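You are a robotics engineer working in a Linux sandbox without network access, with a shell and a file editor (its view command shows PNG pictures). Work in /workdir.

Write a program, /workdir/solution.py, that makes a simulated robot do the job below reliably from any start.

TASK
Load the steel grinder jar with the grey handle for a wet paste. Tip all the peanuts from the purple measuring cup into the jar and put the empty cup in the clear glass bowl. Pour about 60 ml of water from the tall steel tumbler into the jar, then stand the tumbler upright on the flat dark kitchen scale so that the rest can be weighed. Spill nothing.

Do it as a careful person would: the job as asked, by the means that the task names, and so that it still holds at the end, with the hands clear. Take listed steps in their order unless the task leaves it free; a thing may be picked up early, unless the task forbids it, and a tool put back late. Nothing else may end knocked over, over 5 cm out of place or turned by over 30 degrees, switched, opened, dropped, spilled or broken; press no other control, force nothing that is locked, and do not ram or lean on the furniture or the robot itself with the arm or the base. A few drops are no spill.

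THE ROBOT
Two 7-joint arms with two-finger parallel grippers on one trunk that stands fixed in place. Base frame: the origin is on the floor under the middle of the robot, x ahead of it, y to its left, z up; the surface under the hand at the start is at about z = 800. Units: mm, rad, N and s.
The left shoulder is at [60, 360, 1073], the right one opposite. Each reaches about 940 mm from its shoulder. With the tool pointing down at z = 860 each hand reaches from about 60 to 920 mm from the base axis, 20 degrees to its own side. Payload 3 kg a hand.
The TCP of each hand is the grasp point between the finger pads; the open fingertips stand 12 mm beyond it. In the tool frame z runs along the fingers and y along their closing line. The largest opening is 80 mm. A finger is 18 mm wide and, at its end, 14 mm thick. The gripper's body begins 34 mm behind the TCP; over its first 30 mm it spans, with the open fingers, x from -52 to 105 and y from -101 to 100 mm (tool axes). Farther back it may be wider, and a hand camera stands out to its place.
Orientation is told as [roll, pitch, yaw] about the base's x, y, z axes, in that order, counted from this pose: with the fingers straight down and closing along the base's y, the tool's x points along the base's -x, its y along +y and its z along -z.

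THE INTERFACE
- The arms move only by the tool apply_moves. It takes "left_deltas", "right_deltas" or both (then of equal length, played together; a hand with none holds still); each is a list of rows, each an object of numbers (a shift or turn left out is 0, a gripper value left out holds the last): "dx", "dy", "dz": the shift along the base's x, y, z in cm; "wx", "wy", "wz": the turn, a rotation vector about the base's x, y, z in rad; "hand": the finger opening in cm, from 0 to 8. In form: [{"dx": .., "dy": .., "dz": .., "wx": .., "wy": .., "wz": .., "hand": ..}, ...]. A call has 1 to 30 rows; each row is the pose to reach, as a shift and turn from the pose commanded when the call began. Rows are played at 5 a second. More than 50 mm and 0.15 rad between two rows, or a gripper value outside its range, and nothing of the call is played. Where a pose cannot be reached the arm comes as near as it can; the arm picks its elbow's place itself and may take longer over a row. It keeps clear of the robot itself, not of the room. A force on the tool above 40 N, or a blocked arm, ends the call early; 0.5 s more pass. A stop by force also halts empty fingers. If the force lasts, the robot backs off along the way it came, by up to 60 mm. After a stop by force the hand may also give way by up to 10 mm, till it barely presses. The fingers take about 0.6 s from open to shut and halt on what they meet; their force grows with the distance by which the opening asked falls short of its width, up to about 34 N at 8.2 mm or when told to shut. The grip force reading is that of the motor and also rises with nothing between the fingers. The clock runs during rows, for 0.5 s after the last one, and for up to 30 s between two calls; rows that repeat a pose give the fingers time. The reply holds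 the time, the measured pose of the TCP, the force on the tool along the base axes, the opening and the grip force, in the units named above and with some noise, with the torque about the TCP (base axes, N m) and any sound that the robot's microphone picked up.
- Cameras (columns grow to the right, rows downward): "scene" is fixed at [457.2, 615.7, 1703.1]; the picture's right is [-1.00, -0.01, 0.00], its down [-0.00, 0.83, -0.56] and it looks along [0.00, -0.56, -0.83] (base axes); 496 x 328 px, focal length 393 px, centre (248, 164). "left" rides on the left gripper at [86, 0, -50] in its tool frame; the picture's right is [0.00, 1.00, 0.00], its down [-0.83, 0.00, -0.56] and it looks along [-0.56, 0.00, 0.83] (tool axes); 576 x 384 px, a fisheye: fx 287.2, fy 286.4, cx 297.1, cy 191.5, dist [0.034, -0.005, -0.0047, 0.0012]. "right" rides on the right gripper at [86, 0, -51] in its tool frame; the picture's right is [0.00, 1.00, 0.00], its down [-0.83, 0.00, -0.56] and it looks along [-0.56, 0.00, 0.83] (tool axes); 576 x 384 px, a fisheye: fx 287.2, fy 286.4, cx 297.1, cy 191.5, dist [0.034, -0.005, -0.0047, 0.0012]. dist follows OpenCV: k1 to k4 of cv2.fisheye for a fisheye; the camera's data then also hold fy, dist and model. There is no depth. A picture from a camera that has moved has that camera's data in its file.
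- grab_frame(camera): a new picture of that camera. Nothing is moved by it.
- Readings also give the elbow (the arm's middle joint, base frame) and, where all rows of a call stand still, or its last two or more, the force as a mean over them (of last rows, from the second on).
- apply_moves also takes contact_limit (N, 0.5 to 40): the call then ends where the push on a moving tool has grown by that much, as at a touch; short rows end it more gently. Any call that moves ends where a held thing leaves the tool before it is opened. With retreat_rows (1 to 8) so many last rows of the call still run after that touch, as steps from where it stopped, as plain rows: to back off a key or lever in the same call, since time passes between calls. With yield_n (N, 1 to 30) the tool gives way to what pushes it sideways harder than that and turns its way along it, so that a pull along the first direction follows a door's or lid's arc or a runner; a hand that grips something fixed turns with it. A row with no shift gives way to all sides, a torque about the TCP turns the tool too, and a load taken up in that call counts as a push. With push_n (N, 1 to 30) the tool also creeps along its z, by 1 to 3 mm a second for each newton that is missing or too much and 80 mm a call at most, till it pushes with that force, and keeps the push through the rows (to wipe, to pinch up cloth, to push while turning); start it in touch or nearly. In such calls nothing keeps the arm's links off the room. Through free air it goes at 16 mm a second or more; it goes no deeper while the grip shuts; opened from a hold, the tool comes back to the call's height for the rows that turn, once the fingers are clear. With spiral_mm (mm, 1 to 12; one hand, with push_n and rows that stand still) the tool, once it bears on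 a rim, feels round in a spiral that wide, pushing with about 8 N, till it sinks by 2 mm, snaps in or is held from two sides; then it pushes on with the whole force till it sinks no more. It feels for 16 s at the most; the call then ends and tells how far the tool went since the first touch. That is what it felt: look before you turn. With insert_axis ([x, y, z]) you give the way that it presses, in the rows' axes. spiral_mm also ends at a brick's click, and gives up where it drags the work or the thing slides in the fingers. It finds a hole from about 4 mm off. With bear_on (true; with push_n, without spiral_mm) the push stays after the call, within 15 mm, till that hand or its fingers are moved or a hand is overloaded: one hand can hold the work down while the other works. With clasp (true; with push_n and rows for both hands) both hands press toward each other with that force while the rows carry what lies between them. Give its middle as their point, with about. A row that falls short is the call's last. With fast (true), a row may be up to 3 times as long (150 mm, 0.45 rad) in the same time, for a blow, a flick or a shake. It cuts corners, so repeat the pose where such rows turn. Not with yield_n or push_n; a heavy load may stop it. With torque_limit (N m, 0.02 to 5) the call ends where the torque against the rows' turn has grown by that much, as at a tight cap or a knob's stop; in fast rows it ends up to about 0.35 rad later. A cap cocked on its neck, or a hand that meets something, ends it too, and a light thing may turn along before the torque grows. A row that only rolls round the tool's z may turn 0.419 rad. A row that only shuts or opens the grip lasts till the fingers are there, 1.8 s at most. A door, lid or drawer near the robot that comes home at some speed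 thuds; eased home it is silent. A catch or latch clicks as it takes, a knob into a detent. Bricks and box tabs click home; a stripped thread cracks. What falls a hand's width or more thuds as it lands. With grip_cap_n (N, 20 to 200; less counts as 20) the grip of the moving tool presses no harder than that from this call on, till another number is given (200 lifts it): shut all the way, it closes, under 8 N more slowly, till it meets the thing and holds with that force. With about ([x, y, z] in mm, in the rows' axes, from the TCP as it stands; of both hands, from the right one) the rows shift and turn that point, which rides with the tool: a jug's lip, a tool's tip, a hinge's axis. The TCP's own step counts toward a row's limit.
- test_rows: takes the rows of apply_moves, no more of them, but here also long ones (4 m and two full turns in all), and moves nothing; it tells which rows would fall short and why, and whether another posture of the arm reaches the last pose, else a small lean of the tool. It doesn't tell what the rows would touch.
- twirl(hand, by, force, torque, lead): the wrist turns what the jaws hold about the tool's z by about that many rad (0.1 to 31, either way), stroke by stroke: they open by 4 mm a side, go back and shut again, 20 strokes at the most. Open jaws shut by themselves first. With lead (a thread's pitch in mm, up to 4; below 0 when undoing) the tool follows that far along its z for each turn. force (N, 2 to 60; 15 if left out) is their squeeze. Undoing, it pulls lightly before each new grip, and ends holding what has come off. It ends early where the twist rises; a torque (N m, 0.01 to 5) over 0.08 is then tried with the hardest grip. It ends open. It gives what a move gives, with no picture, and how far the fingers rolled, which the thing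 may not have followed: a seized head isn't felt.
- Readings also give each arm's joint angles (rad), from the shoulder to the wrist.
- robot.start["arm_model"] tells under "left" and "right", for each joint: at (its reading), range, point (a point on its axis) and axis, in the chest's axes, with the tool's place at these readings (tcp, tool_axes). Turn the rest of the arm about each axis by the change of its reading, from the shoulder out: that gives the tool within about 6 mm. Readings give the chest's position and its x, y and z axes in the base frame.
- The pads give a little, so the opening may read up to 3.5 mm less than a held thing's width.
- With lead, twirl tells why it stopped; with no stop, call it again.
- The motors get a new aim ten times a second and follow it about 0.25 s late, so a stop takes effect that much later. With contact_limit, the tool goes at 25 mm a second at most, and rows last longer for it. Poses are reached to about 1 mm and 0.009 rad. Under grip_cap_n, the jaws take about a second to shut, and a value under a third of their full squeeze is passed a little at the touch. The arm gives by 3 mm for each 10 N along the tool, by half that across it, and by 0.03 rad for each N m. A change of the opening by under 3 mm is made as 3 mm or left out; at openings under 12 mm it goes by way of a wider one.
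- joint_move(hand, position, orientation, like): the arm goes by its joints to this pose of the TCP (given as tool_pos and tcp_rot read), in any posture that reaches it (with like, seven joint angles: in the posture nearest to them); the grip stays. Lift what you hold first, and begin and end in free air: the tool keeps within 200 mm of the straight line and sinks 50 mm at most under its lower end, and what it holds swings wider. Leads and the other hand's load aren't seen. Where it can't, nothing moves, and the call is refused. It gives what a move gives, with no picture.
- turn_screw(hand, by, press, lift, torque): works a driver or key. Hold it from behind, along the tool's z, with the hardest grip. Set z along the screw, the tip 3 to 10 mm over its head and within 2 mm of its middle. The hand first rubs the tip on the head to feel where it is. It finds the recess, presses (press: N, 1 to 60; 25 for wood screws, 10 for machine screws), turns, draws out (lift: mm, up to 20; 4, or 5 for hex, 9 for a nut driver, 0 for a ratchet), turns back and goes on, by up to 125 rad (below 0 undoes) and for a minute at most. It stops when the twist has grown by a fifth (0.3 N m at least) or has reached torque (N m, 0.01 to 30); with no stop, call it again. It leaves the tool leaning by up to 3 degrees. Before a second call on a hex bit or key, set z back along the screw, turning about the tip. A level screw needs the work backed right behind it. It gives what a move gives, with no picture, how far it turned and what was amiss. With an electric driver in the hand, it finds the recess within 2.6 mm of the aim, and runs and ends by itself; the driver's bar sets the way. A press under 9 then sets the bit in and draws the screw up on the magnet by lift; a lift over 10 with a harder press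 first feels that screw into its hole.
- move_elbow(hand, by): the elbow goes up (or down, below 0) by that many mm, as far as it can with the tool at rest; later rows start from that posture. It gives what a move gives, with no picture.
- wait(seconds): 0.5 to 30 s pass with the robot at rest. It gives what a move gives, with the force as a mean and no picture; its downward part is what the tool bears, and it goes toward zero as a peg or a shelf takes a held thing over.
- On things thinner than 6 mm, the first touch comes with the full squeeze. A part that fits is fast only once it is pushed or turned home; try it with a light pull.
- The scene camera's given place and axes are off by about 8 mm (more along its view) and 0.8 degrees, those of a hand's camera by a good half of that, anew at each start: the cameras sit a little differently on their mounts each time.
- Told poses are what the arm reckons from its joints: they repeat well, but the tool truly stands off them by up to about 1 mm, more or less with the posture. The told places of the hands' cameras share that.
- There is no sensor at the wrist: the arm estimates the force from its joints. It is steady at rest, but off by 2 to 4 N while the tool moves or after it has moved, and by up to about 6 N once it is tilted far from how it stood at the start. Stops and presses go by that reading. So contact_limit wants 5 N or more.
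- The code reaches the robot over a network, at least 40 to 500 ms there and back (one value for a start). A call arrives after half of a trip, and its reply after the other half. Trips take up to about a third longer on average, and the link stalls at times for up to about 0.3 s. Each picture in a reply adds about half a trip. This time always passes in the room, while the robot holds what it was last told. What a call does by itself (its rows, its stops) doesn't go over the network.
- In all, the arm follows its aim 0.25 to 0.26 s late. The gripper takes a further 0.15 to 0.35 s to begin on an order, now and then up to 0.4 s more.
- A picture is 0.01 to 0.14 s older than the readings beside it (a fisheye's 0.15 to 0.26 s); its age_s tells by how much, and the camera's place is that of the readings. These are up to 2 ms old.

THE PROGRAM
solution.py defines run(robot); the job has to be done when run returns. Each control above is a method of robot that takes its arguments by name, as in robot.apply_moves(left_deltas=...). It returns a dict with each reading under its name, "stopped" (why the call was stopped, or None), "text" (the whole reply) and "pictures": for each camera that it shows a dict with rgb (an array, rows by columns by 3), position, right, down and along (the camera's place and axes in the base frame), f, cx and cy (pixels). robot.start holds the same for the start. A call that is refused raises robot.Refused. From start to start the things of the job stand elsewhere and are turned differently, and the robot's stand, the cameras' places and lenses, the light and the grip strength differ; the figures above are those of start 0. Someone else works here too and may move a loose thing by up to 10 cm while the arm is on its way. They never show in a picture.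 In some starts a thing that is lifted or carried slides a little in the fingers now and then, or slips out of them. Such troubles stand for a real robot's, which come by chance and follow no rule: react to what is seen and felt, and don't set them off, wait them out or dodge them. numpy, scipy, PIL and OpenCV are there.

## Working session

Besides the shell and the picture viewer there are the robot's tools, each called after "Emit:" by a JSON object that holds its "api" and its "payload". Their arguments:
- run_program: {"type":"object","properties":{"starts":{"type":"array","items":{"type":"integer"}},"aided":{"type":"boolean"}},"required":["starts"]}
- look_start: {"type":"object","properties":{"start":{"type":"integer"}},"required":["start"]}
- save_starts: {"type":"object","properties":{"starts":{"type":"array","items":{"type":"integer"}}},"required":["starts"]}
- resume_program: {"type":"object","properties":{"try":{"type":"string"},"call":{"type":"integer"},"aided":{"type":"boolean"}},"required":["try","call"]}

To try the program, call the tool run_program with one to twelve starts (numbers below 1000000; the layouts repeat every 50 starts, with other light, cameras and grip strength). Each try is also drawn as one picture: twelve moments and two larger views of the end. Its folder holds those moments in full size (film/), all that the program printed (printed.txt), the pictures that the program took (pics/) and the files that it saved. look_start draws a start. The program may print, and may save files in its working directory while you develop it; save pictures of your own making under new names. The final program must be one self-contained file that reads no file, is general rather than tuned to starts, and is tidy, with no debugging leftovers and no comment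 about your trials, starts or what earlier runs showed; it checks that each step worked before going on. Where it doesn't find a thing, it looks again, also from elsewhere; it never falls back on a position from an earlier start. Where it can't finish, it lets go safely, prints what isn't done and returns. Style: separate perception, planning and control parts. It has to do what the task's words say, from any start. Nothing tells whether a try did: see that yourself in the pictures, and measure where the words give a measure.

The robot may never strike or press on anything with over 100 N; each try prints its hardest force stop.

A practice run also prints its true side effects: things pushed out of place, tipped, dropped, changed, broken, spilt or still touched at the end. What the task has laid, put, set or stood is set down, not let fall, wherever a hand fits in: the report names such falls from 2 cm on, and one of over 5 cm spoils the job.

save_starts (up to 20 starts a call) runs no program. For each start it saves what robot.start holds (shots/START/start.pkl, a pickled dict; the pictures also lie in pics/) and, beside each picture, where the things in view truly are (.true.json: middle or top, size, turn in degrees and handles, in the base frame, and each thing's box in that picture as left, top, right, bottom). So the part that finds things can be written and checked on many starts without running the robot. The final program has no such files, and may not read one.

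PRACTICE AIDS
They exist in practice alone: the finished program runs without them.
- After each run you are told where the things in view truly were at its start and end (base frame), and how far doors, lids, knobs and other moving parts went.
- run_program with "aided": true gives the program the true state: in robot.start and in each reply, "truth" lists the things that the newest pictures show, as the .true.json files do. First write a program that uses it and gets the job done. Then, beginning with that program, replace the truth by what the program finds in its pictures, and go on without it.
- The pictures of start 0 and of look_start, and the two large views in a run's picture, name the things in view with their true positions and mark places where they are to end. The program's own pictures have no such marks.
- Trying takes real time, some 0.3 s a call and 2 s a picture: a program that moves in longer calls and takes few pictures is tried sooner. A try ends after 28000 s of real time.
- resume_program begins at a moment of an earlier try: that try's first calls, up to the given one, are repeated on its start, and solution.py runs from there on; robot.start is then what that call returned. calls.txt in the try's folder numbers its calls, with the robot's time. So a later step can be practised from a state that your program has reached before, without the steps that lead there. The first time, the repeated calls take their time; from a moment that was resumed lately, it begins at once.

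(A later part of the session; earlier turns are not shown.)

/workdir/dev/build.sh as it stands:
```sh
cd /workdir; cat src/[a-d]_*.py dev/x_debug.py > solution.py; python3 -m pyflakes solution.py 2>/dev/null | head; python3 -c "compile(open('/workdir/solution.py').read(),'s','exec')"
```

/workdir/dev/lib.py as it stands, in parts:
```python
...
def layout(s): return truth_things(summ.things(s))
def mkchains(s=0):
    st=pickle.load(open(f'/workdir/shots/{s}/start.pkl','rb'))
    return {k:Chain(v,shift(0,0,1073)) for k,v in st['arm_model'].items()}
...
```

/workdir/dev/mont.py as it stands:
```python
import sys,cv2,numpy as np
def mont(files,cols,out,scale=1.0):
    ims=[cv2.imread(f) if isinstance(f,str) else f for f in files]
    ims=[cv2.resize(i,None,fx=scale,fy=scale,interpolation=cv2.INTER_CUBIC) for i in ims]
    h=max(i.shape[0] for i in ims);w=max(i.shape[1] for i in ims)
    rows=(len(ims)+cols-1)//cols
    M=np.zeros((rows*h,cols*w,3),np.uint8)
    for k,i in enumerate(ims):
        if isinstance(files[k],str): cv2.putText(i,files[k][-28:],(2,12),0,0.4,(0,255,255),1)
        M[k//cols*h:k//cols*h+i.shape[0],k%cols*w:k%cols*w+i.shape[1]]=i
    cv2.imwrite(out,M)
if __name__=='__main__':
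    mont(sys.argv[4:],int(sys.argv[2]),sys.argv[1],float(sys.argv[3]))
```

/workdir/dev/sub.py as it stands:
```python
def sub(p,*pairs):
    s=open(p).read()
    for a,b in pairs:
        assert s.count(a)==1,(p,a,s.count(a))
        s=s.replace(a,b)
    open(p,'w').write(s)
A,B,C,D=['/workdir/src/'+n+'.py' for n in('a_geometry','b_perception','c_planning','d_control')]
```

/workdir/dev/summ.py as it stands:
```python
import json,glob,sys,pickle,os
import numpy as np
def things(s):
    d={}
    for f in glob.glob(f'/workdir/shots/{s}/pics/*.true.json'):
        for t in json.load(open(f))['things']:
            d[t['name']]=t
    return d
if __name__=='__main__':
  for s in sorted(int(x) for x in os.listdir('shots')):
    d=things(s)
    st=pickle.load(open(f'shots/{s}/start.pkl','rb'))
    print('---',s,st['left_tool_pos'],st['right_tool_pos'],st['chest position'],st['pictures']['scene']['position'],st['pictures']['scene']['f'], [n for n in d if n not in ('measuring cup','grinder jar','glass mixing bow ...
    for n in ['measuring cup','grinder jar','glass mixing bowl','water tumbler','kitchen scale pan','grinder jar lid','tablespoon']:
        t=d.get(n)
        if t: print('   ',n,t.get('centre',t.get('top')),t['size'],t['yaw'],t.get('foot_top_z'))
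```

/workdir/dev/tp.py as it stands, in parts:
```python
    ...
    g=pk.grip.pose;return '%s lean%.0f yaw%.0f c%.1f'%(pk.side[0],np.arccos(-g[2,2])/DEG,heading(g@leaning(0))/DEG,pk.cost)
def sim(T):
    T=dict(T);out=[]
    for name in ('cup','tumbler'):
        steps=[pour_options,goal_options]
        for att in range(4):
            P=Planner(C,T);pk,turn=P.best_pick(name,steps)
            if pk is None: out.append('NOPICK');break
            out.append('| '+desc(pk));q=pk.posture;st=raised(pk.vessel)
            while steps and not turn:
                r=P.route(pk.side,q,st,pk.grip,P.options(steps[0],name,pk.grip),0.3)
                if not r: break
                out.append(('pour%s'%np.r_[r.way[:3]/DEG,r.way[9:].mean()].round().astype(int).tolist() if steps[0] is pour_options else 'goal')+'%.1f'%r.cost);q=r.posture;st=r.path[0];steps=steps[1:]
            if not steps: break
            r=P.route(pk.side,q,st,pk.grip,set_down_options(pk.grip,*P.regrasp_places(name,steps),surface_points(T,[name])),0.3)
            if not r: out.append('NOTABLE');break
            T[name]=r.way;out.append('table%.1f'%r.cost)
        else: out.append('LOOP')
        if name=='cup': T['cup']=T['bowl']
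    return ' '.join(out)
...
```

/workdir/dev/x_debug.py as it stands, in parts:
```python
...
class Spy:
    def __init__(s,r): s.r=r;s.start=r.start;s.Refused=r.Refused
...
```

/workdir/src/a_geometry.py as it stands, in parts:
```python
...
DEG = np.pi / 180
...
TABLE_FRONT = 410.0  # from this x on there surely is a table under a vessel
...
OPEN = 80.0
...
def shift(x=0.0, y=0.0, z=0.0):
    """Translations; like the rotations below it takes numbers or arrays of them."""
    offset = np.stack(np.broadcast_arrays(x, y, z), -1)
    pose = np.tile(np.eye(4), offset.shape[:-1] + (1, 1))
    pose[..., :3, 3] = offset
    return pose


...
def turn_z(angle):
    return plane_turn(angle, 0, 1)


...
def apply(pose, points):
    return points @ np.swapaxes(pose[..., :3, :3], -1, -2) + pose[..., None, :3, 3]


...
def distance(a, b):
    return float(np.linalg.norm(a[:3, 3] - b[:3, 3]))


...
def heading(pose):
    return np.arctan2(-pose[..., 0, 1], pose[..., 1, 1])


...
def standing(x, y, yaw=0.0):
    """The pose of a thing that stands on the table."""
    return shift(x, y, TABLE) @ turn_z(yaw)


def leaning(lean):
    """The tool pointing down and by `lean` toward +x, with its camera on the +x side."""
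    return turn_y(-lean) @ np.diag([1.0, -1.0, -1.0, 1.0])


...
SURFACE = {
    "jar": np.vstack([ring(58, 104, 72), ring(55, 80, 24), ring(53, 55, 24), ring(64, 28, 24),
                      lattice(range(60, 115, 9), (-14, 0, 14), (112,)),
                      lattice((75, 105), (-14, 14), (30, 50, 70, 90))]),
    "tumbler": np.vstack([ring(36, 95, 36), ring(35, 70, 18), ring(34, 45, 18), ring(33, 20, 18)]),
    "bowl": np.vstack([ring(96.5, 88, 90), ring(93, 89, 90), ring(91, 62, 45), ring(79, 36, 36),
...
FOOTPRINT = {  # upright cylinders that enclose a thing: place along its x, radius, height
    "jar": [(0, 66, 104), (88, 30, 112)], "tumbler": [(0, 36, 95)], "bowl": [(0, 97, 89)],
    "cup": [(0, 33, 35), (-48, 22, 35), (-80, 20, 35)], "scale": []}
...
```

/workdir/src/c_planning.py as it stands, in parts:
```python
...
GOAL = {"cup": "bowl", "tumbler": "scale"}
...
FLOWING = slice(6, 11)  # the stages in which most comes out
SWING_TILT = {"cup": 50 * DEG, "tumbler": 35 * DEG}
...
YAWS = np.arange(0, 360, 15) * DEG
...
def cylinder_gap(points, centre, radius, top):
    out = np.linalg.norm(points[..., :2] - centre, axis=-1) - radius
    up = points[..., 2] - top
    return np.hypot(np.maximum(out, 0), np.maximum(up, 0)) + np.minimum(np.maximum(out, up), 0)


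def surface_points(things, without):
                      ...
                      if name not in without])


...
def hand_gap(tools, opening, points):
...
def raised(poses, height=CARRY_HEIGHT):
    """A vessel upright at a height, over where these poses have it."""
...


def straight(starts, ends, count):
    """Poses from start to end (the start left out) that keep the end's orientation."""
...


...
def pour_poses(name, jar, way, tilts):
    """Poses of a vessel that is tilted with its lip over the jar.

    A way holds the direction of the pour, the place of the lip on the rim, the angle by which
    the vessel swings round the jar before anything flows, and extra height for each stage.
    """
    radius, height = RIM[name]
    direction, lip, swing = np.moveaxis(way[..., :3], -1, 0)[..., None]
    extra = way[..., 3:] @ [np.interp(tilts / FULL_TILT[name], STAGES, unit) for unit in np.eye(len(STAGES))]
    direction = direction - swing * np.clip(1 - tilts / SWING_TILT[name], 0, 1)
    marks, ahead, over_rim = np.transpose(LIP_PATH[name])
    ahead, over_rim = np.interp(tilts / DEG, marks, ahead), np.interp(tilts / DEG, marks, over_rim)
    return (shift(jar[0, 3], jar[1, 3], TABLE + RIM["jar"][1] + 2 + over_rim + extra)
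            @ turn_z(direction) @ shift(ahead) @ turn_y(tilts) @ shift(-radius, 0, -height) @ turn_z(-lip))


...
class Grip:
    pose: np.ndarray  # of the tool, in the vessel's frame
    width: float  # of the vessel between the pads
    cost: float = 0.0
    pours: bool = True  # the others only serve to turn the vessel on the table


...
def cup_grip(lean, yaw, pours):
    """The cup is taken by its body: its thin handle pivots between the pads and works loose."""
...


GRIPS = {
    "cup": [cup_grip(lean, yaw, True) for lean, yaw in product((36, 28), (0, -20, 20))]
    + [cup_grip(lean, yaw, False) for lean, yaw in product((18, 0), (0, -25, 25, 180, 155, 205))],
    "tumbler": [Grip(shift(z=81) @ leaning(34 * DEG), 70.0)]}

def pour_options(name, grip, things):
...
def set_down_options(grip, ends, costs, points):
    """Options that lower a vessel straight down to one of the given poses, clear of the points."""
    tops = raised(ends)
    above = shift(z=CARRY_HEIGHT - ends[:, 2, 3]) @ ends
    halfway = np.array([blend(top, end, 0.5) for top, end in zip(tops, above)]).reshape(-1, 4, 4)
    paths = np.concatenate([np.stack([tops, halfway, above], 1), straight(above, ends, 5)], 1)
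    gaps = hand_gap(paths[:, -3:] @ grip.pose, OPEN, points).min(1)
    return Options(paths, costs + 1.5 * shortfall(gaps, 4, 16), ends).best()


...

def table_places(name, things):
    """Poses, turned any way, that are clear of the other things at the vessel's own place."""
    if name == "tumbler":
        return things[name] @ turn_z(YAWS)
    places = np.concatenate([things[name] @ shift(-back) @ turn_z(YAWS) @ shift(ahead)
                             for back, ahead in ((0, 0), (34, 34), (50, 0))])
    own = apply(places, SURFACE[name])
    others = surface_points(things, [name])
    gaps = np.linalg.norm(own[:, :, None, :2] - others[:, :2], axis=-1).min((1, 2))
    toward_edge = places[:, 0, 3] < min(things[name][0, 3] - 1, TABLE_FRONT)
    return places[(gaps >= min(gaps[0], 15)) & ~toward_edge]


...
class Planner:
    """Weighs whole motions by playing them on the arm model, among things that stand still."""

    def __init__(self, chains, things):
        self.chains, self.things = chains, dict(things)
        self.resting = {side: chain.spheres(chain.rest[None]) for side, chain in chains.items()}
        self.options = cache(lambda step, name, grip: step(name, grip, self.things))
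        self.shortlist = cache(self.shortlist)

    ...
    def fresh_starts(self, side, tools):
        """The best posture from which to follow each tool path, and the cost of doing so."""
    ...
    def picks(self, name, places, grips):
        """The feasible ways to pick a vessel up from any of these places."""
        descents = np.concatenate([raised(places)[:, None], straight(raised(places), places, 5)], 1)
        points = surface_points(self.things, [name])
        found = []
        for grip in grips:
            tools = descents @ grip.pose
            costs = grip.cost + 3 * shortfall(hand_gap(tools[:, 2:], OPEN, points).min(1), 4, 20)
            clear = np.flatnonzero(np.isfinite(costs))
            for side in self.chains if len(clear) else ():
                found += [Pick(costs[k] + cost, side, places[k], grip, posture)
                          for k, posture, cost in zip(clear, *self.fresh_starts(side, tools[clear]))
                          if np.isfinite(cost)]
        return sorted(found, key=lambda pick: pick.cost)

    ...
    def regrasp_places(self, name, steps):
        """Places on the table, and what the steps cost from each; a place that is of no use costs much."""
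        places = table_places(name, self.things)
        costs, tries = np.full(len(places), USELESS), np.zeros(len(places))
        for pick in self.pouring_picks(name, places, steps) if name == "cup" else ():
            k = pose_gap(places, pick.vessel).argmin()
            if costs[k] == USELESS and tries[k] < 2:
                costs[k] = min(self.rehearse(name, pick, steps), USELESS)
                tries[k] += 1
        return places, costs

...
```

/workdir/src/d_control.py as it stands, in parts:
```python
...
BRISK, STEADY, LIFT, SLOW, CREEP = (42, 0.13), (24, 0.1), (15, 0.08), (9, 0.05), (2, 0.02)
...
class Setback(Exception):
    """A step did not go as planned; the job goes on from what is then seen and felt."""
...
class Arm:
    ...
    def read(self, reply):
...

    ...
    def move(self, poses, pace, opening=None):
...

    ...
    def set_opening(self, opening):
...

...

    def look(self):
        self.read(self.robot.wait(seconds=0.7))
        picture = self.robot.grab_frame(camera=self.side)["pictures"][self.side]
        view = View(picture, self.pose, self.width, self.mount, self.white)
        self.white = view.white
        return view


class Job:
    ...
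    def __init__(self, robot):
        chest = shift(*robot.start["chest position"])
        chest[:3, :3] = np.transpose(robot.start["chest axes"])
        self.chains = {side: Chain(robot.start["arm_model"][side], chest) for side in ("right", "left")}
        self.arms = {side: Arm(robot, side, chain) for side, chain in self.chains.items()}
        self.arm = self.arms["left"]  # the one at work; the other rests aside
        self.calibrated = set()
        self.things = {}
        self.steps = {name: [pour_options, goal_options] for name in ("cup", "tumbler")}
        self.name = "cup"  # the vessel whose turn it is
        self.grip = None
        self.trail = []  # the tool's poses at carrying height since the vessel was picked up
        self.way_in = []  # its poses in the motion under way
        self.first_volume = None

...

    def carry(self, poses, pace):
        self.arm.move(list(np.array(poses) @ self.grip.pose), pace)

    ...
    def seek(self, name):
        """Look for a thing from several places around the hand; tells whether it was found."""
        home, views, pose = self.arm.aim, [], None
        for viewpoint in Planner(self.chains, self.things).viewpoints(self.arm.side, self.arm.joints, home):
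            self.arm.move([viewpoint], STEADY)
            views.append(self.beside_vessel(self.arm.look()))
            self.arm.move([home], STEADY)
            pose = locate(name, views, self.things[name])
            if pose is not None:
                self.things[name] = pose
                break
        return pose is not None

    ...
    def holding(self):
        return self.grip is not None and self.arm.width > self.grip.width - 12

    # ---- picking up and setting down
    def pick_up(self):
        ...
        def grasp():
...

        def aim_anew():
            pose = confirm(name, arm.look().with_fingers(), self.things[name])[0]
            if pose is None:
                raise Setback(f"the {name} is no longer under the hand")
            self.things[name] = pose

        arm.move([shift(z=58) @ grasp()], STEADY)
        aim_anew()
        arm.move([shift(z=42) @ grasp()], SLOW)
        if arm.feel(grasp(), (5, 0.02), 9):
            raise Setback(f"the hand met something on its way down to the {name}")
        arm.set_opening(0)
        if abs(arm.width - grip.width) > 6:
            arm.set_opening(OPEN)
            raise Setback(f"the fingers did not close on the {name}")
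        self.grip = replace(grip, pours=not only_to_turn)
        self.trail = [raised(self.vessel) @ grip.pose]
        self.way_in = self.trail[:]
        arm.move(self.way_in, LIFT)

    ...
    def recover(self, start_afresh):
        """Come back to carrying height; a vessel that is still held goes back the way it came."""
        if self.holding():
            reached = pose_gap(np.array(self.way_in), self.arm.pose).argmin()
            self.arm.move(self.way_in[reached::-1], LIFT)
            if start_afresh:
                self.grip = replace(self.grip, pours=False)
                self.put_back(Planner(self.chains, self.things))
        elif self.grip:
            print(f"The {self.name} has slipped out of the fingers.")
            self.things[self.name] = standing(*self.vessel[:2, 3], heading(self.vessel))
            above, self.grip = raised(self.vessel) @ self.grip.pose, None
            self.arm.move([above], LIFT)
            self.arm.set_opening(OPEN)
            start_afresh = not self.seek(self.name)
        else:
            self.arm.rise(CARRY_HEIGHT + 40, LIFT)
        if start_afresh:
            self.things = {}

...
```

View /tmp/m1.png

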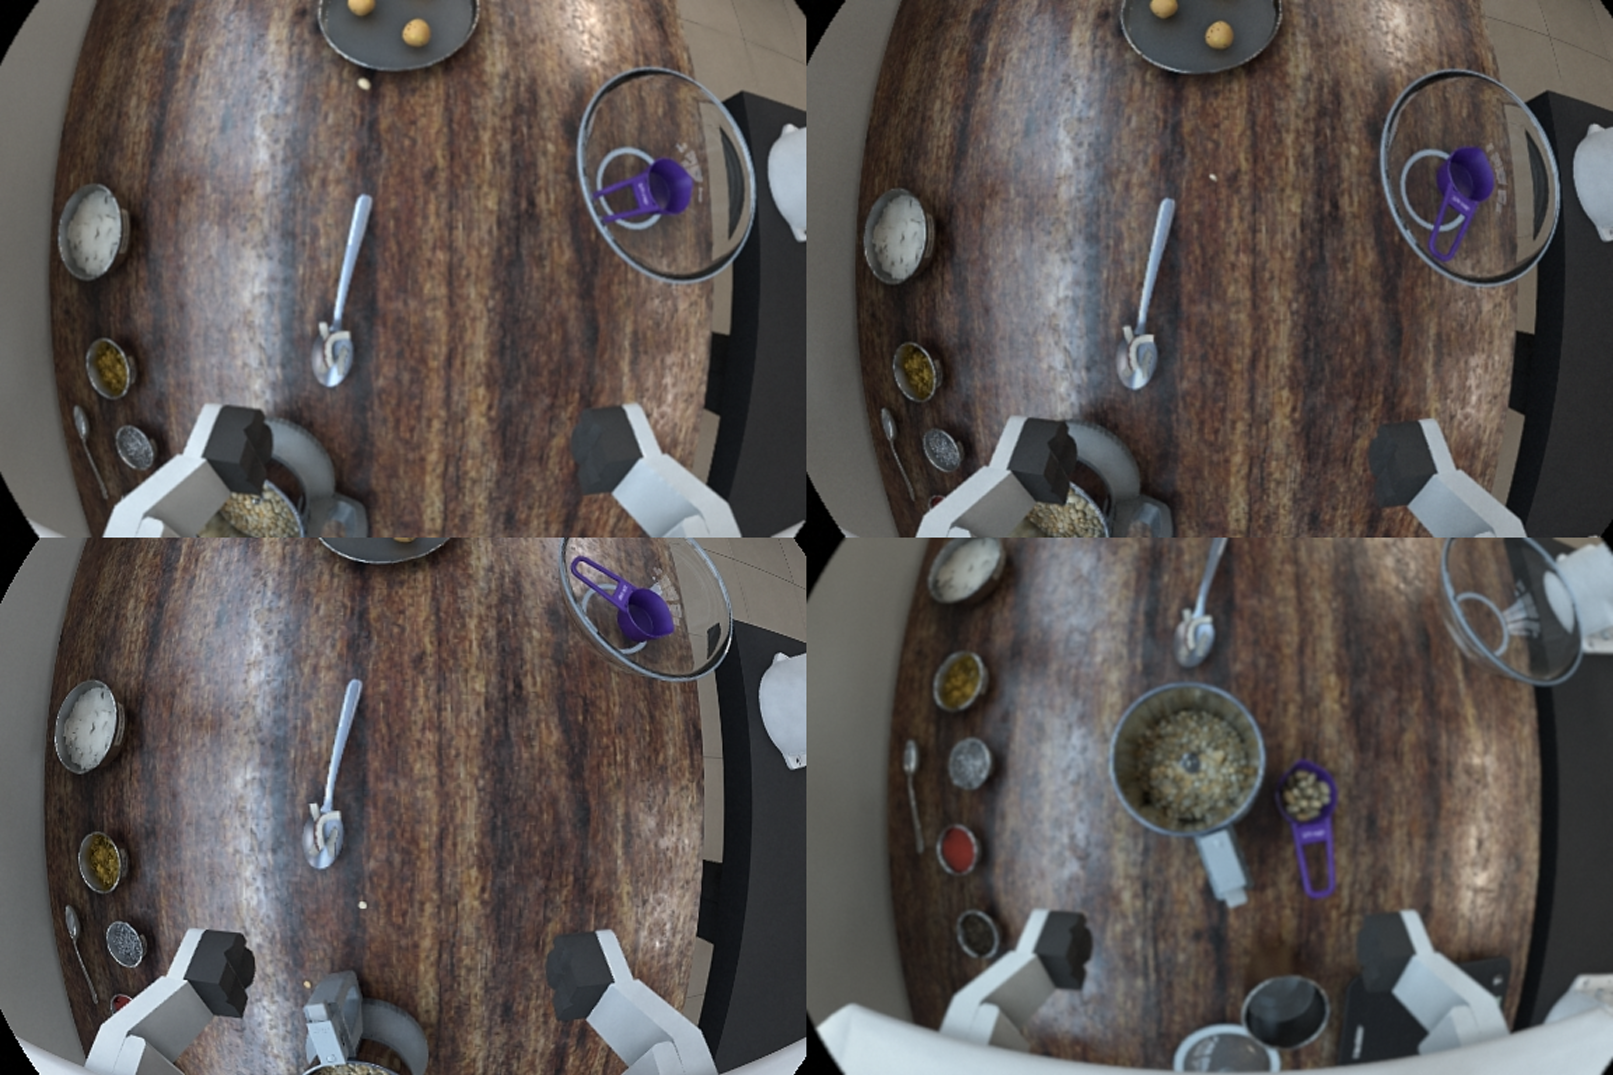

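```bash
cd /workdir/dev; cat > t40.py <<'EOF'
from lib import *
C=mkchains()
for s in map(int,sys.argv[1:]):
    T=layout(s);P=Planner(C,T)
    print(s,'jar',T['jar'][:2,3],heading(T['jar'])/DEG,'tumbler',T['tumbler'][:2,3])
    rows=[]
    for g in GRIPS['cup'][:6]:
        o=pour_options('cup',g,T)
        for side in C:
            c=P.fresh_starts(side,o.paths@g.pose)[1]
            for k in np.flatnonzero(np.isfinite(c)):
                rows.append((o.ways[k,3:][FLOWING].mean(),c[k],o.costs[k],side,round(np.arccos(-g.pose[2,2])/DEG),round(heading(g.pose@leaning(0))/DEG),(o.ways[k,:3]/DEG).round(),o.ways[k,3:]))
    rows.sort(key=lambda r:(r[0],r[1]));best=99
    for r in rows:
        if r[1]<best: best=r[1];print('  %.1f arm %.1f opt %.1f'%r[:3],*r[3:])
EOF
python3 t40.py 6 13 14 18 > /tmp/a.txt & python3 t40.py 12 3 5 8 > /tmp/b.txt; wait; cat /tmp/a.txt /tmp/b.txt
```

```text
6 jar [802.01   3.65] 156.0 tumbler [597.  43.]
  17.0 arm 1.2 opt 5.5 right 36 0 [ 255.  -20. -100.] [ 0.   0.   0.   0.   0.   0.  15.  17.5 17.5 17.5 17.5 15.  10. ]
  23.0 arm 1.0 opt 6.9 left 36 -20 [105.   0. 100.] [ 0.   0.   0.   0.   0.   0.  15.  17.5 22.5 27.5 32.5 40.  40. ]
13 jar [695.6   79.13] 84.0 tumbler [390.  79.]
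  0.0 arm 1.0 opt 0.3 right 36 0 [ 255.    0. -100.] [0. 0. 0. 0. 0. 0. 0. 0. 0. 0. 0. 0. 0.]
  1.0 arm 0.9 opt 0.9 left 36 20 [120.  20. 100.] [ 0.  0.  0.  0.  0.  0.  0.  0.  0.  0.  5. 10. 15.]
  17.0 arm 0.7 opt 5.2 right 36 20 [ 255.    0. -100.] [ 0.   0.   0.   0.   0.   0.  15.  17.5 17.5 17.5 17.5 15.  10. ]
  23.0 arm 0.6 opt 7.9 left 36 -20 [135. -40. 100.] [ 0.   0.   0.   0.   0.   0.  15.  17.5 22.5 27.5 32.5 40.  40. ]
  26.5 arm 0.4 opt 10.2 left 36 20 [210.  60. 100.] [ 0.   0.   0.   0.   0.   5.  22.5 25.  25.  27.5 32.5 35.  35. ]
14 jar [706.72  58.4 ] 171.0 tumbler [368. 137.]
  1.0 arm 1.3 opt 0.6 left 36 0 [135.   0. 100.] [ 0.  0.  0.  0.  0.  0.  0.  0.  0.  0.  5. 10. 15.]
  2.0 arm 0.6 opt 1.2 left 36 20 [120.  20. 100.] [ 0.   0.   0.   0.   0.   0.   0.   0.   0.   2.5  7.5 10.  12.5]
  17.0 arm 0.6 opt 6.2 left 36 -20 [120. -40. 100.] [ 0.   0.   0.   0.   0.   0.  15.  17.5 17.5 17.5 17.5 15.  10. ]
  26.5 arm 0.5 opt 8.9 left 36 0 [210.  40. 100.] [ 0.   0.   0.   0.   0.   5.  22.5 25.  25.  27.5 32.5 35.  47.5]
  29.5 arm 0.5 opt 8.8 left 36 -20 [105.   0. 100.] [ 0.   0.   0.   0.   0.   0.  17.5 25.  30.  35.  40.  40.  37.5]
18 jar [757.87 136.4 ] -174.0 tumbler [599. -17.]
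  2.0 arm 0.8 opt 0.9 left 36 0 [135.   0. 100.] [ 0.   0.   0.   0.   0.   0.   0.   0.   0.   2.5  7.5 10.  12.5]
  6.0 arm 0.6 opt 2.3 left 36 20 [120.  20. 100.] [0.  0.  0.  0.  0.  0.  5.  7.5 5.  5.  7.5 7.5 7.5]
  21.0 arm 0.5 opt 7.3 left 36 20 [105.  40. 100.] [ 0.   0.   0.   0.   0.   0.  17.5 20.  20.  22.5 25.  25.  25. ]
  26.5 arm 0.4 opt 8.2 left 36 20 [ 135.  -20. -100.] [ 0.   0.   0.   0.   0.   5.  22.5 25.  25.  27.5 32.5 35.  35. ]
12 jar [842.22 160.95] -165.0 tumbler [525.  56.]
  17.0 arm 1.4 opt 5.2 left 36 -20 [ 90.   0. 100.] [ 0.   0.   0.   0.   0.   0.  15.  17.5 17.5 17.5 17.5 15.  10. ]
  17.5 arm 0.5 opt 6.3 left 36 20 [105.  40. 100.] [ 0.   0.   0.   0.   0.   0.  17.5 17.5 17.5 17.5 17.5 15.  10. ]
3 jar [770.63 139.16] 37.0 tumbler [427.  92.]
  0.0 arm 4.8 opt 0.0 left 36 0 [255.   0.   0.] [0. 0. 0. 0. 0. 0. 0. 0. 0. 0. 0. 0. 0.]
  2.0 arm 0.9 opt 0.9 left 36 0 [135.   0. 100.] [0. 0. 0. 0. 0. 0. 5. 5. 0. 0. 0. 0. 0.]
  5.5 arm 0.8 opt 2.2 left 36 20 [105.  20. 100.] [0.  0.  0.  0.  0.  0.  5.  7.5 2.5 5.  7.5 7.5 7.5]
  6.0 arm 0.7 opt 2.1 left 36 0 [120.   0. 100.] [0.  0.  0.  0.  0.  0.  5.  7.5 2.5 7.5 7.5 5.  0. ]
  17.0 arm 0.5 opt 6.2 left 36 20 [105.  40. 100.] [ 0.   0.   0.   0.   0.   0.  15.  17.5 17.5 17.5 17.5 15.  10. ]
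  26.5 arm 0.4 opt 8.9 left 36 0 [ 135.  -40. -100.] [ 0.   0.   0.   0.   0.   5.  22.5 25.  25.  27.5 32.5 35.  35. ]
5 jar [840.33 200.62] -158.0 tumbler [438.  93.]
  2.0 arm 1.9 opt 1.2 left 36 20 [105.  20. 100.] [0. 0. 0. 0. 0. 0. 5. 5. 0. 0. 0. 0. 0.]
  4.0 arm 1.8 opt 1.5 left 28 0 [105.   0. 100.] [ 0.   0.   0.   0.   0.   0.   5.   7.5  2.5  2.5  2.5  7.5 17.5]
  17.0 arm 0.5 opt 6.2 left 36 20 [105.  40. 100.] [ 0.   0.   0.   0.   0.   0.  15.  17.5 17.5 17.5 17.5 15.  10. ]
  26.5 arm 0.4 opt 8.6 left 36 0 [90. 40.  0.] [ 0.   0.   0.   0.   0.   5.  22.5 25.  25.  27.5 32.5 35.  35. ]
8 jar [698.22  54.5 ] -78.0 tumbler [464. -34.]
  0.0 arm 0.8 opt 0.6 left 36 -20 [120. -20. 100.] [0. 0. 0. 0. 0. 0. 0. 0. 0. 0. 0. 0. 0.]
  17.0 arm 0.6 opt 5.2 left 36 -20 [105.   0. 100.] [ 0.   0.   0.   0.   0.   0.  15.  17.5 17.5 17.5 17.5 15.  10. ]
  26.5 arm 0.6 opt 10.2 left 36 -20 [ 135.  -60. -100.] [ 0.   0.   0.   0.   0.   5.  22.5 25.  25.  27.5 32.5 35.  35. ]
```

```bash
cd /workdir/dev; cp -r ../src /tmp/src_025; cat > e10.py <<'EOF'
from sub import *
sub(C,('''    direction = direction - swing * np.clip(1 - tilts / SWING_TILT[name], 0, 1)
''','''    direction = direction - swing * np.clip(1 - tilts / SWING_TILT[name], 0, 1)
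    lip = lip + 0.3 * swing * np.clip((SWING_TILT[name] - tilts) / (25 * DEG) + 0.6, 0, 1)
'''),('''    the vessel swings round the jar before anything flows, and extra height for each stage.
''','''    the vessel swings round the jar before anything flows, and extra height for each stage.
    With a swing goes a passing roll of the hand; both keep the wrist near the robot.
'''))
EOF
python3 e10.py; python3 t40.py 6 13 14 18 > /tmp/a.txt & python3 t40.py 12 3 5 8 > /tmp/b.txt; wait; cat /tmp/a.txt /tmp/b.txt
```

```text
6 jar [802.01   3.65] 156.0 tumbler [597.  43.]
  2.0 arm 0.8 opt 1.2 right 36 20 [ 255.   20. -100.] [0.  0.  0.  0.  0.  0.  7.5 2.5 0.  0.  0.  0.  0. ]
  3.0 arm 0.8 opt 1.5 left 36 20 [105.  20. 100.] [ 0.   0.   0.   0.   0.   0.   5.   0.   0.   2.5  7.5 10.  12.5]
  5.0 arm 0.8 opt 2.0 left 28 20 [105.  20. 100.] [ 0.   0.   0.   0.   0.   0.   5.   2.5  2.5  5.  10.  20.  22.5]
13 jar [695.6   79.13] 84.0 tumbler [390.  79.]
  0.0 arm 3.3 opt 0.0 left 36 0 [240.   0.   0.] [0. 0. 0. 0. 0. 0. 0. 0. 0. 0. 0. 0. 0.]
  1.0 arm 0.9 opt 0.9 right 36 -20 [ 240.  -20. -100.] [0. 0. 0. 0. 0. 0. 5. 0. 0. 0. 0. 0. 0.]
  2.0 arm 0.9 opt 0.9 left 36 0 [120.   0. 100.] [ 0.  0.  0.  0.  0.  0.  5.  0.  0.  0.  5. 10. 15.]
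  16.0 arm 0.7 opt 4.9 right 36 -20 [ 240.    0. -100.] [ 0.   0.   0.   0.   0.   0.  10.  17.5 17.5 17.5 17.5 15.  10. ]
  22.0 arm 0.6 opt 6.9 left 36 0 [135. -20. 100.] [ 0.   0.   0.   0.   0.   0.  10.  17.5 22.5 27.5 32.5 40.  40. ]
  27.0 arm 0.4 opt 10.3 left 36 -20 [ 240.  -60. -100.] [ 0.   0.   0.   0.   0.   7.5 25.  25.  25.  27.5 32.5 35.  35. ]
14 jar [706.72  58.4 ] 171.0 tumbler [368. 137.]
  2.0 arm 1.2 opt 1.2 left 36 -20 [135. -20. 100.] [ 0.  0.  0.  0.  0.  0.  5.  0.  0.  0.  5. 10. 15.]
  3.0 arm 0.6 opt 1.5 left 36 -20 [120. -20. 100.] [ 0.   0.   0.   0.   0.   0.   5.   0.   0.   2.5  7.5 10.  12.5]
  27.0 arm 0.4 opt 8.3 left 36 -20 [210.  20. 100.] [ 0.   0.   0.   0.   0.   7.5 25.  25.  25.  27.5 32.5 35.  47.5]
18 jar [757.87 136.4 ] -174.0 tumbler [599. -17.]
  3.0 arm 0.7 opt 1.5 left 36 -20 [135. -20. 100.] [ 0.   0.   0.   0.   0.   0.   5.   0.   0.   2.5  7.5 10.  12.5]
  7.0 arm 0.5 opt 2.6 left 36 20 [120.  20. 100.] [ 0.   0.   0.   0.   0.   0.  10.   7.5  5.   5.   7.5  7.5  7.5]
  26.5 arm 0.5 opt 9.8 left 36 20 [90. 60.  0.] [ 0.   0.   0.   0.   0.   5.  22.5 25.  25.  27.5 32.5 35.  35. ]
12 jar [842.22 160.95] -165.0 tumbler [525.  56.]
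  2.0 arm 1.3 opt 0.9 left 36 0 [150.   0. 100.] [ 0.  0.  0.  0.  0.  0.  5.  0.  0.  0.  5. 10. 15.]
  5.5 arm 0.6 opt 1.9 left 36 0 [135.   0. 100.] [0.  0.  0.  0.  0.  0.  7.5 0.  5.  7.5 7.5 7.5 7.5]
  26.5 arm 0.6 opt 8.6 left 36 0 [90. 40.  0.] [ 0.   0.   0.   0.   0.   5.  22.5 25.  25.  27.5 32.5 35.  35. ]
3 jar [770.63 139.16] 37.0 tumbler [427.  92.]
  0.0 arm 4.8 opt 0.0 left 36 0 [255.   0.   0.] [0. 0. 0. 0. 0. 0. 0. 0. 0. 0. 0. 0. 0.]
  2.0 arm 0.8 opt 1.2 left 36 -20 [135. -20. 100.] [0. 0. 0. 0. 0. 0. 5. 5. 0. 0. 0. 0. 0.]
  6.0 arm 0.7 opt 2.1 left 36 0 [120.   0. 100.] [0.  0.  0.  0.  0.  0.  5.  7.5 2.5 7.5 7.5 5.  0. ]
  16.5 arm 0.6 opt 5.3 left 36 0 [135. -20. 100.] [ 0.   0.   0.   0.   0.   0.  12.5 17.5 17.5 17.5 17.5 15.  10. ]
  20.0 arm 0.5 opt 6.1 left 36 20 [120.   0. 100.] [ 0.   0.   0.   0.   0.   0.  15.  20.  20.  22.5 22.5 20.  15. ]
  26.5 arm 0.5 opt 9.8 left 36 20 [90. 60.  0.] [ 0.   0.   0.   0.   0.   5.  22.5 25.  25.  27.5 32.5 35.  35. ]
5 jar [840.33 200.62] -158.0 tumbler [438.  93.]
  2.5 arm 0.9 opt 1.1 left 36 0 [105.   0. 100.] [0.  0.  0.  0.  0.  0.  7.5 5.  0.  0.  0.  0.  0. ]
  6.5 arm 0.7 opt 2.5 left 36 20 [120.  20. 100.] [ 0.   0.   0.   0.   0.   0.  10.   7.5  2.5  5.   7.5  5.   0. ]
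  7.0 arm 0.6 opt 2.3 left 36 0 [135.   0. 100.] [ 0.   0.   0.   0.   0.   0.  10.   7.5  5.   5.   7.5  7.5  7.5]
  26.5 arm 0.4 opt 8.6 left 36 0 [90. 40.  0.] [ 0.   0.   0.   0.   0.   5.  22.5 25.  25.  27.5 32.5 35.  35. ]
8 jar [698.22  54.5 ] -78.0 tumbler [464. -34.]
  1.0 arm 0.7 opt 0.9 left 36 -20 [120. -20. 100.] [0. 0. 0. 0. 0. 0. 5. 0. 0. 0. 0. 0. 0.]
  16.0 arm 0.6 opt 5.9 left 36 -20 [120. -40. 100.] [ 0.   0.   0.   0.   0.   0.  10.  17.5 17.5 17.5 17.5 15.  10. ]
  26.0 arm 0.5 opt 8.8 left 36 0 [135. -40. 100.] [ 0.   0.   0.   0.   0.   0.  20.  25.  25.  27.5 32.5 35.  35. ]
```

```bash
cd /workdir/dev; cat > e10.py <<'EOF'
from sub import *
sub(C,('(SWING_TILT[name] - tilts) / (25 * DEG) + 0.6, 0, 1)','(SWING_TILT[name] + 10 * DEG - tilts) / (25 * DEG), 0, 1)'))
EOF
python3 e10.py; cat > t41.py <<'EOF'
from lib import *
C=mkchains()
def drop(seed,name='cup'):
    rng=np.random.default_rng(seed)
    while True:
        T=layout(rng.integers(20));a,b=((name,'jar'),('jar',GOAL[name]))[int(rng.random()<.4)]
        u=rng.random();p=T[a][:2,3]*(1-u)+T[b][:2,3]*u+rng.normal(0,12,2)
        T[name]=standing(*p,rng.uniform(0,6.28))
        own=apply(T[name],SURFACE[name])
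        g=min(cylinder_gap(own,T[n][:2,3]+x*T[n][:2,0],r-(8 if x else 15 if n=='bowl' and name=='cup' else 2),2000).min() for n in T if n!=name for x,r,h in FOOTPRINT[n])
        if g>1 and distance(T[name],T['scale'])>150: return T,a!=name
if __name__=='__main__':
    old=GRIPS['cup']
    sets={'old':old,
     'mid':old[:6]+[cup_grip(l,y+b,False) for l,y,b in product((0,18,36),(0,-30,30),(0,180))],
     'big':old[:6]+[cup_grip(l,y+b,False) for l,y,b in product((-18,0,18,36),(0,-18,18,-35,35),(0,180))],
     'rim':old+[Grip(turn_z(y*DEG)@shift(28,0,39)@turn_z(b*DEG)@leaning(l*DEG),2.,0,False) for y in (-90,-45,45,90) for b in (90,-90) for l in (0,20)]}
    cnt={k:[] for k in sets};N=150
    for s in range(N):
        T,_=drop(s);P=Planner(C,T)
        for k,G in sets.items():
            if k=='old' or s in cnt['old']:
                if not P.picks('cup',T['cup'][None],G): cnt[k].append(s)
    print({k:len(v) for k,v in cnt.items()},cnt['big'])
    bad=[]
    for s in range(N):
        T,_=drop(s,'tumbler');del T['cup'];P=Planner(C,T)
        if not P.picks('tumbler',T['tumbler']@turn_z(YAWS),GRIPS['tumbler']): bad.append((s,round(distance(T['jar'],T['tumbler']))))
    print(bad)
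EOF
time python3 t41.py
```

```text
{'old': 20, 'mid': 11, 'big': 8, 'rim': 5} [10, 21, 55, 93, 99, 123, 132, 143]
[]
real	0m49.439s
user	0m48.865s
sys	0m0.508s
```

```bash
cd /workdir/dev; cat > t42.py <<'EOF'
from t41 import *
T=layout(7);T['cup']=standing(573.9,-22.4,-81.4*DEG);T['tumbler']=standing(597,164)
pts=surface_points(T,['cup'])
for l in (0,18,36,45):
  for op in (80,70):
    print(l,op,[(y+b,round(float(hand_gap(straight(raised(T['cup']),T['cup'],5)@cup_grip(l,y+b,False).pose,op,pts).min()))) for b in (0,180) for y in (-35,-30,-20,0,20,30,35)])
EOF
python3 t42.py
```

```text
0 80 [(-35, 0), (-30, 0), (-20, 0), (0, 0), (20, 0), (30, 0), (35, 0), (145, 0), (150, 0), (160, 0), (180, 0), (200, 0), (210, 0), (215, 0)]
0 70 [(-35, 0), (-30, 0), (-20, 0), (0, 0), (20, 0), (30, 0), (35, 0), (145, 0), (150, 0), (160, 0), (180, 0), (200, 0), (210, 0), (215, 0)]
18 80 [(-35, 0), (-30, 0), (-20, 0), (0, 0), (20, 0), (30, 0), (35, 0), (145, 0), (150, 0), (160, 0), (180, 0), (200, 0), (210, 0), (215, 0)]
18 70 [(-35, 0), (-30, 0), (-20, 0), (0, 0), (20, 0), (30, 0), (35, 0), (145, 0), (150, 0), (160, 0), (180, 0), (200, 0), (210, 0), (215, 0)]
36 80 [(-35, 0), (-30, 0), (-20, 0), (0, 0), (20, 0), (30, 0), (35, 0), (145, 0), (150, 0), (160, 0), (180, 0), (200, 0), (210, 0), (215, 0)]
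36 70 [(-35, 0), (-30, 0), (-20, 0), (0, 0), (20, 0), (30, 0), (35, 0), (145, 0), (150, 0), (160, 0), (180, 0), (200, 0), (210, 0), (215, 0)]
45 80 [(-35, 0), (-30, 0), (-20, 0), (0, 0), (20, 0), (30, 0), (35, 1), (145, 0), (150, 0), (160, 0), (180, 0), (200, 0), (210, 0), (215, 0)]
45 70 [(-35, 0), (-30, 0), (-20, 0), (0, 0), (20, 0), (30, 0), (35, 1), (145, 0), (150, 0), (160, 0), (180, 0), (200, 0), (210, 0), (215, 0)]
```

```bash
cd /workdir/dev; cat > e11.py <<'EOF'
from sub import *
sub(C,('''    pours: bool = True  # the others only serve to turn the vessel on the table
''','''    pours: bool = True  # the others only serve to set the vessel down in a handier way

    @property
    def opening(self):
        return min(self.width + 23, OPEN)
'''),
('''GRIPS = {
    "cup": [cup_grip(lean, yaw, True) for lean, yaw in product((36, 28), (0, -20, 20))]
    + [cup_grip(lean, yaw, False) for lean, yaw in product((18, 0), (0, -25, 25, 180, 155, 205))],
''','''def wall_grip(lean, place, facing):
    """With one finger inside, the cup can be lifted out of a tight corner."""
    pose = turn_z(place * DEG) @ shift(27.5, 0, 38) @ turn_z(facing * DEG) @ leaning(lean * DEG)
    return Grip(pose, 3.0, 3.0, False)


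GRIPS = {
    "cup": [cup_grip(lean, yaw, True) for lean, yaw in product((36, 28), (0, -20, 20))]
    + [cup_grip(lean, yaw, False) for lean, yaw in product((18, 0), (0, -25, 25, 180, 155, 205))]
    + [wall_grip(*angles) for angles in product((36, 10), (-110, -75, -40, 40, 75, 110), (-90, 90))],
'''),
('hand_gap(paths[:, -3:] @ grip.pose, OPEN, points)','hand_gap(paths[:, -3:] @ grip.pose, grip.opening, points)'),
('hand_gap(tools[:, 2:], OPEN, points)','hand_gap(tools[:, 2:], grip.opening, points)'),
('''def table_places(name, things):
    """Poses, turned any way, that are clear of the other things at the vessel's own place."""
    if name == "tumbler":
        return things[name] @ turn_z(YAWS)
    places = np.concatenate([things[name] @ shift(-back) @ turn_z(YAWS) @ shift(ahead)
''','''def table_places(name, things, home):
    """Poses, turned any way, that are clear of the other things about where the vessel first stood."""
    if name == "tumbler":
        return things[name] @ turn_z(YAWS)
    places = np.concatenate([home @ shift(-back) @ turn_z(YAWS) @ shift(ahead)
'''),
('''min(things[name][0, 3] - 1, TABLE_FRONT)
    return places[(gaps >= min(gaps[0], 15)) & ~toward_edge]''','''min(home[0, 3] - 1, TABLE_FRONT)
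    return np.concatenate([[things[name]], places[(gaps >= 15) & ~toward_edge]])'''),
('''    def __init__(self, chains, things):
        self.chains, self.things = chains, dict(things)
''','''    def __init__(self, chains, things, homes):
        self.chains, self.things, self.homes = chains, dict(things), things | homes
'''),
('table_places(name, self.things)','table_places(name, self.things, self.homes[name])'))
s=open(D).read().replace('Planner(self.chains, self.things)','self.planner()');open(D,'w').write(s)
sub(D,('''        self.things = {}
        self.steps''','''        self.things = {}
        self.homes = {}  # where each vessel stood when it was first picked up
        self.steps'''),
('''    def carry(self, poses, pace):''','''    def planner(self):
        return Planner(self.chains, self.things, self.homes)

    def carry(self, poses, pace):'''),
('''    def look(self):
        self.read(self.robot.wait(seconds=0.7))
''','''    def pause(self, seconds):
        self.read(self.robot.wait(seconds=seconds))

    def look(self):
        self.pause(0.7)
'''),
('''        return self.grip is not None and self.arm.width > self.grip.width - 12
''','''        """A thin wall between the pads cannot be felt; it counts as held."""
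        return self.grip is not None and (self.arm.width > 8 or self.grip.width < 8)
'''),
('''        arm.move([shift(z=42) @ grasp()], SLOW)
''','''        arm.move([shift(z=42) @ grasp()], SLOW, grip.opening)
'''),
('''            arm.set_opening(OPEN)
            raise Setback(f"the fingers did not close on the {name}")
''','''            arm.set_opening(grip.opening)
            raise Setback(f"the fingers did not close on the {name}")
        self.homes.setdefault(name, self.things[name])
'''),
('''way it came."""
        if self.holding():''','''way it came."""
        self.arm.pause(1.0)
        if self.holding():'''))
EOF
python3 e11.py; sed -i 's/P=Planner(C,T)/P=Planner(C,T,H)/; s/def sim(T):/def sim(T,H={},names=("cup","tumbler"),poured=False):\n    H=dict(H)/; s/for name in (.cup.,.tumbler.):/for name in names:/; s/steps=\[pour_options,goal_options\]/steps=[pour_options,goal_options][int(poured):];H.setdefault(name,T[name])/' tp.py; sed -i 's/Planner(C,T)/Planner(C,T,{})/' t40.py t41.py
cat > t43.py <<'EOF'
from tp import *
from t41 import drop
if sys.argv[1]=='0':
    T=layout(7);T['cup']=standing(573.9,-22.4,-81.4*DEG);print(sim(T,{'cup':layout(7)['cup']},['cup']),flush=True)
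for s in range(int(sys.argv[1]),150,2):
    T,poured=drop(s)
    if Planner(C,T,{}).picks('cup',T['cup'][None],GRIPS['cup'][:18]): continue
    home=[layout(k)['cup'] for k in range(20) if distance(layout(k)['jar'],T['jar'])<.1][0];t0=time.time()
    print(s,poured,[round(distance(T['cup'],T[n])) for n in ('jar','tumbler','bowl')],sim(T,{'cup':home},['cup'],poured),'%.0fs'%(time.time()-t0),flush=True)
EOF
python3 t43.py 0 > /tmp/a.txt 2>&1 & python3 t43.py 1 > /tmp/b.txt 2>&1; wait; cat /tmp/a.txt /tmp/b.txt
```

```text
Still running in the background as job /tmp/bash_jobs.1000/7eb235c2ff5e (pid 7050).
```

```bash
cat /tmp/a.txt /tmp/b.txt; cat /workdir/dev/y_cuponly.py; grep -n "" /workdir/runs/025_start157/calls.txt | sed -n 48,60p | cut -c1-150
```

```text
| r lean36 yaw50 c3.2 table4.6 | r lean36 yaw-0 c0.3 pour[240, 0, 100, 0]1.4 goal2.0
10 False [100, 92, 398] NOPICK 67s
34 False [256, 73, 307] | r lean36 yaw50 c3.2 table3.7 | r lean36 yaw-0 c0.3 pour[255, 0, -100, 0]1.5 goal1.4 129s
50 False [144, 132, 591] | r lean10 yaw-20 c3.3 table6.4 | l lean36 yaw-0 c0.4 pour[105, 0, 100, 4]1.6 table1.9 | r lean28 yaw-0 c0.1 goal1.1 151s
76 False [115, 205, 496] | r lean36 yaw-130 c3.2 table5.8 | r lean36 yaw-0 c0.4 pour[240, 0, -100, 4]2.1 goal2.2 130s
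94 False [118, 206, 500] | l lean36 yaw-50 c3.2 table2.6 | l lean36 yaw-0 c0.3 pour[105, 0, 0, 0]0.9 goal1.0 148s
120 False [98, 139, 460] | l lean10 yaw-50 c5.0 table4.5 | l lean36 yaw20 c0.7 pour[105, 20, 100, 0]1.7 goal1.6 113s
128 False [123, 250, 401] | l lean36 yaw50 c3.2 table3.2 | l lean36 yaw-0 c0.4 pour[120, 0, 100, 5]1.7 goal0.9 117s
132 True [125, 139, 541] | l lean10 yaw-50 c3.4 table1.3 | r lean28 yaw-0 c0.1 goal1.0 13s
134 False [143, 104, 570] | r lean36 yaw50 c3.2 table6.6 | l lean36 yaw-0 c0.6 pour[105, 0, 100, 4]1.6 table1.8 | r lean28 yaw-0 c0.1 goal1.1 142s
142 True [384, 83, 221] | l lean10 yaw50 c3.1 table1.1 | l lean28 yaw-0 c0.1 goal0.8 20s
5 False [105, 220, 346] | r lean36 yaw-130 c3.2 table3.9 | l lean36 yaw-0 c0.8 pour[120, 0, 100, 4]1.7 goal1.0 142s
21 False [108, 126, 388] | l lean36 yaw50 c3.8 table3.6 | l lean36 yaw-0 c0.3 pour[120, 0, 100, 4]1.9 goal0.9 126s
27 True [103, 235, 348] | r lean36 yaw-130 c3.5 table1.2 | l lean28 yaw-0 c0.1 goal0.7 18s
29 False [165, 92, 482] NOPICK 71s
55 True [368, 265, 121] NOPICK 6s
93 False [164, 80, 495] | l lean10 yaw160 c3.2 table2.9 | l lean36 yaw-0 c0.4 pour[120, 0, 100, 4]1.5 goal0.9 148s
99 True [247, 84, 204] | r lean10 yaw130 c5.0 table1.1 | l lean28 yaw-0 c0.1 goal0.8 11s
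109 False [110, 207, 498] | r lean36 yaw-50 c3.4 table5.7 | r lean36 yaw-0 c0.4 pour[240, 0, -100, 4]2.1 goal2.2 129s
123 True [123, 180, 482] | l lean36 yaw130 c6.0 table1.3 | l lean28 yaw-0 c0.1 goal0.9 20s
143 False [171, 71, 466] NOPICK 69s
_pick=Job.pick_up
def pick_up(self):
    if self.name=='tumbler': raise Failure('cup only')
    _pick(self)
Job.pick_up=pick_up
48:48 140.2 s apply_moves
49:49 154.6 s apply_moves
50:50 155.9 s wait
51:51 156.0 s grab_frame
52:52 157.2 s apply_moves
53:53 159.0 s apply_moves
54:54 161.2 s apply_moves
55:55 162.4 s wait
56:56 162.5 s grab_frame
57:57 164.7 s apply_moves
58:58 196.5 s apply_moves
59:59 200.0 s joint_move
60:60 200.8 s joint_move
```

```bash
cd /workdir; cat > dev/y_wall.py <<'EOF'
_best=Planner.best_pick;FIRST=[2]
def best_pick(self,name,steps):
    if FIRST[0]:
        FIRST[0]-=1
        ps=self.picks(name,self.things[name][None],GRIPS[name][18:])
        ps=[p for p in ps if p.cost<4.5];p=ps[np.random.default_rng(int(self.things[name][0,3]*1000)).integers(len(ps))]
        print('wall grip',list(product((36,10),(-110,-75,-40,40,75,110),(-90,90)))[GRIPS[name].index(p.grip)-18])
        return p,True
    return _best(self,name,steps)
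Planner.best_pick=best_pick
EOF
sh dev/build.sh; cat dev/y_cuponly.py dev/y_wall.py >> solution.py
```

```text
(no output)
```

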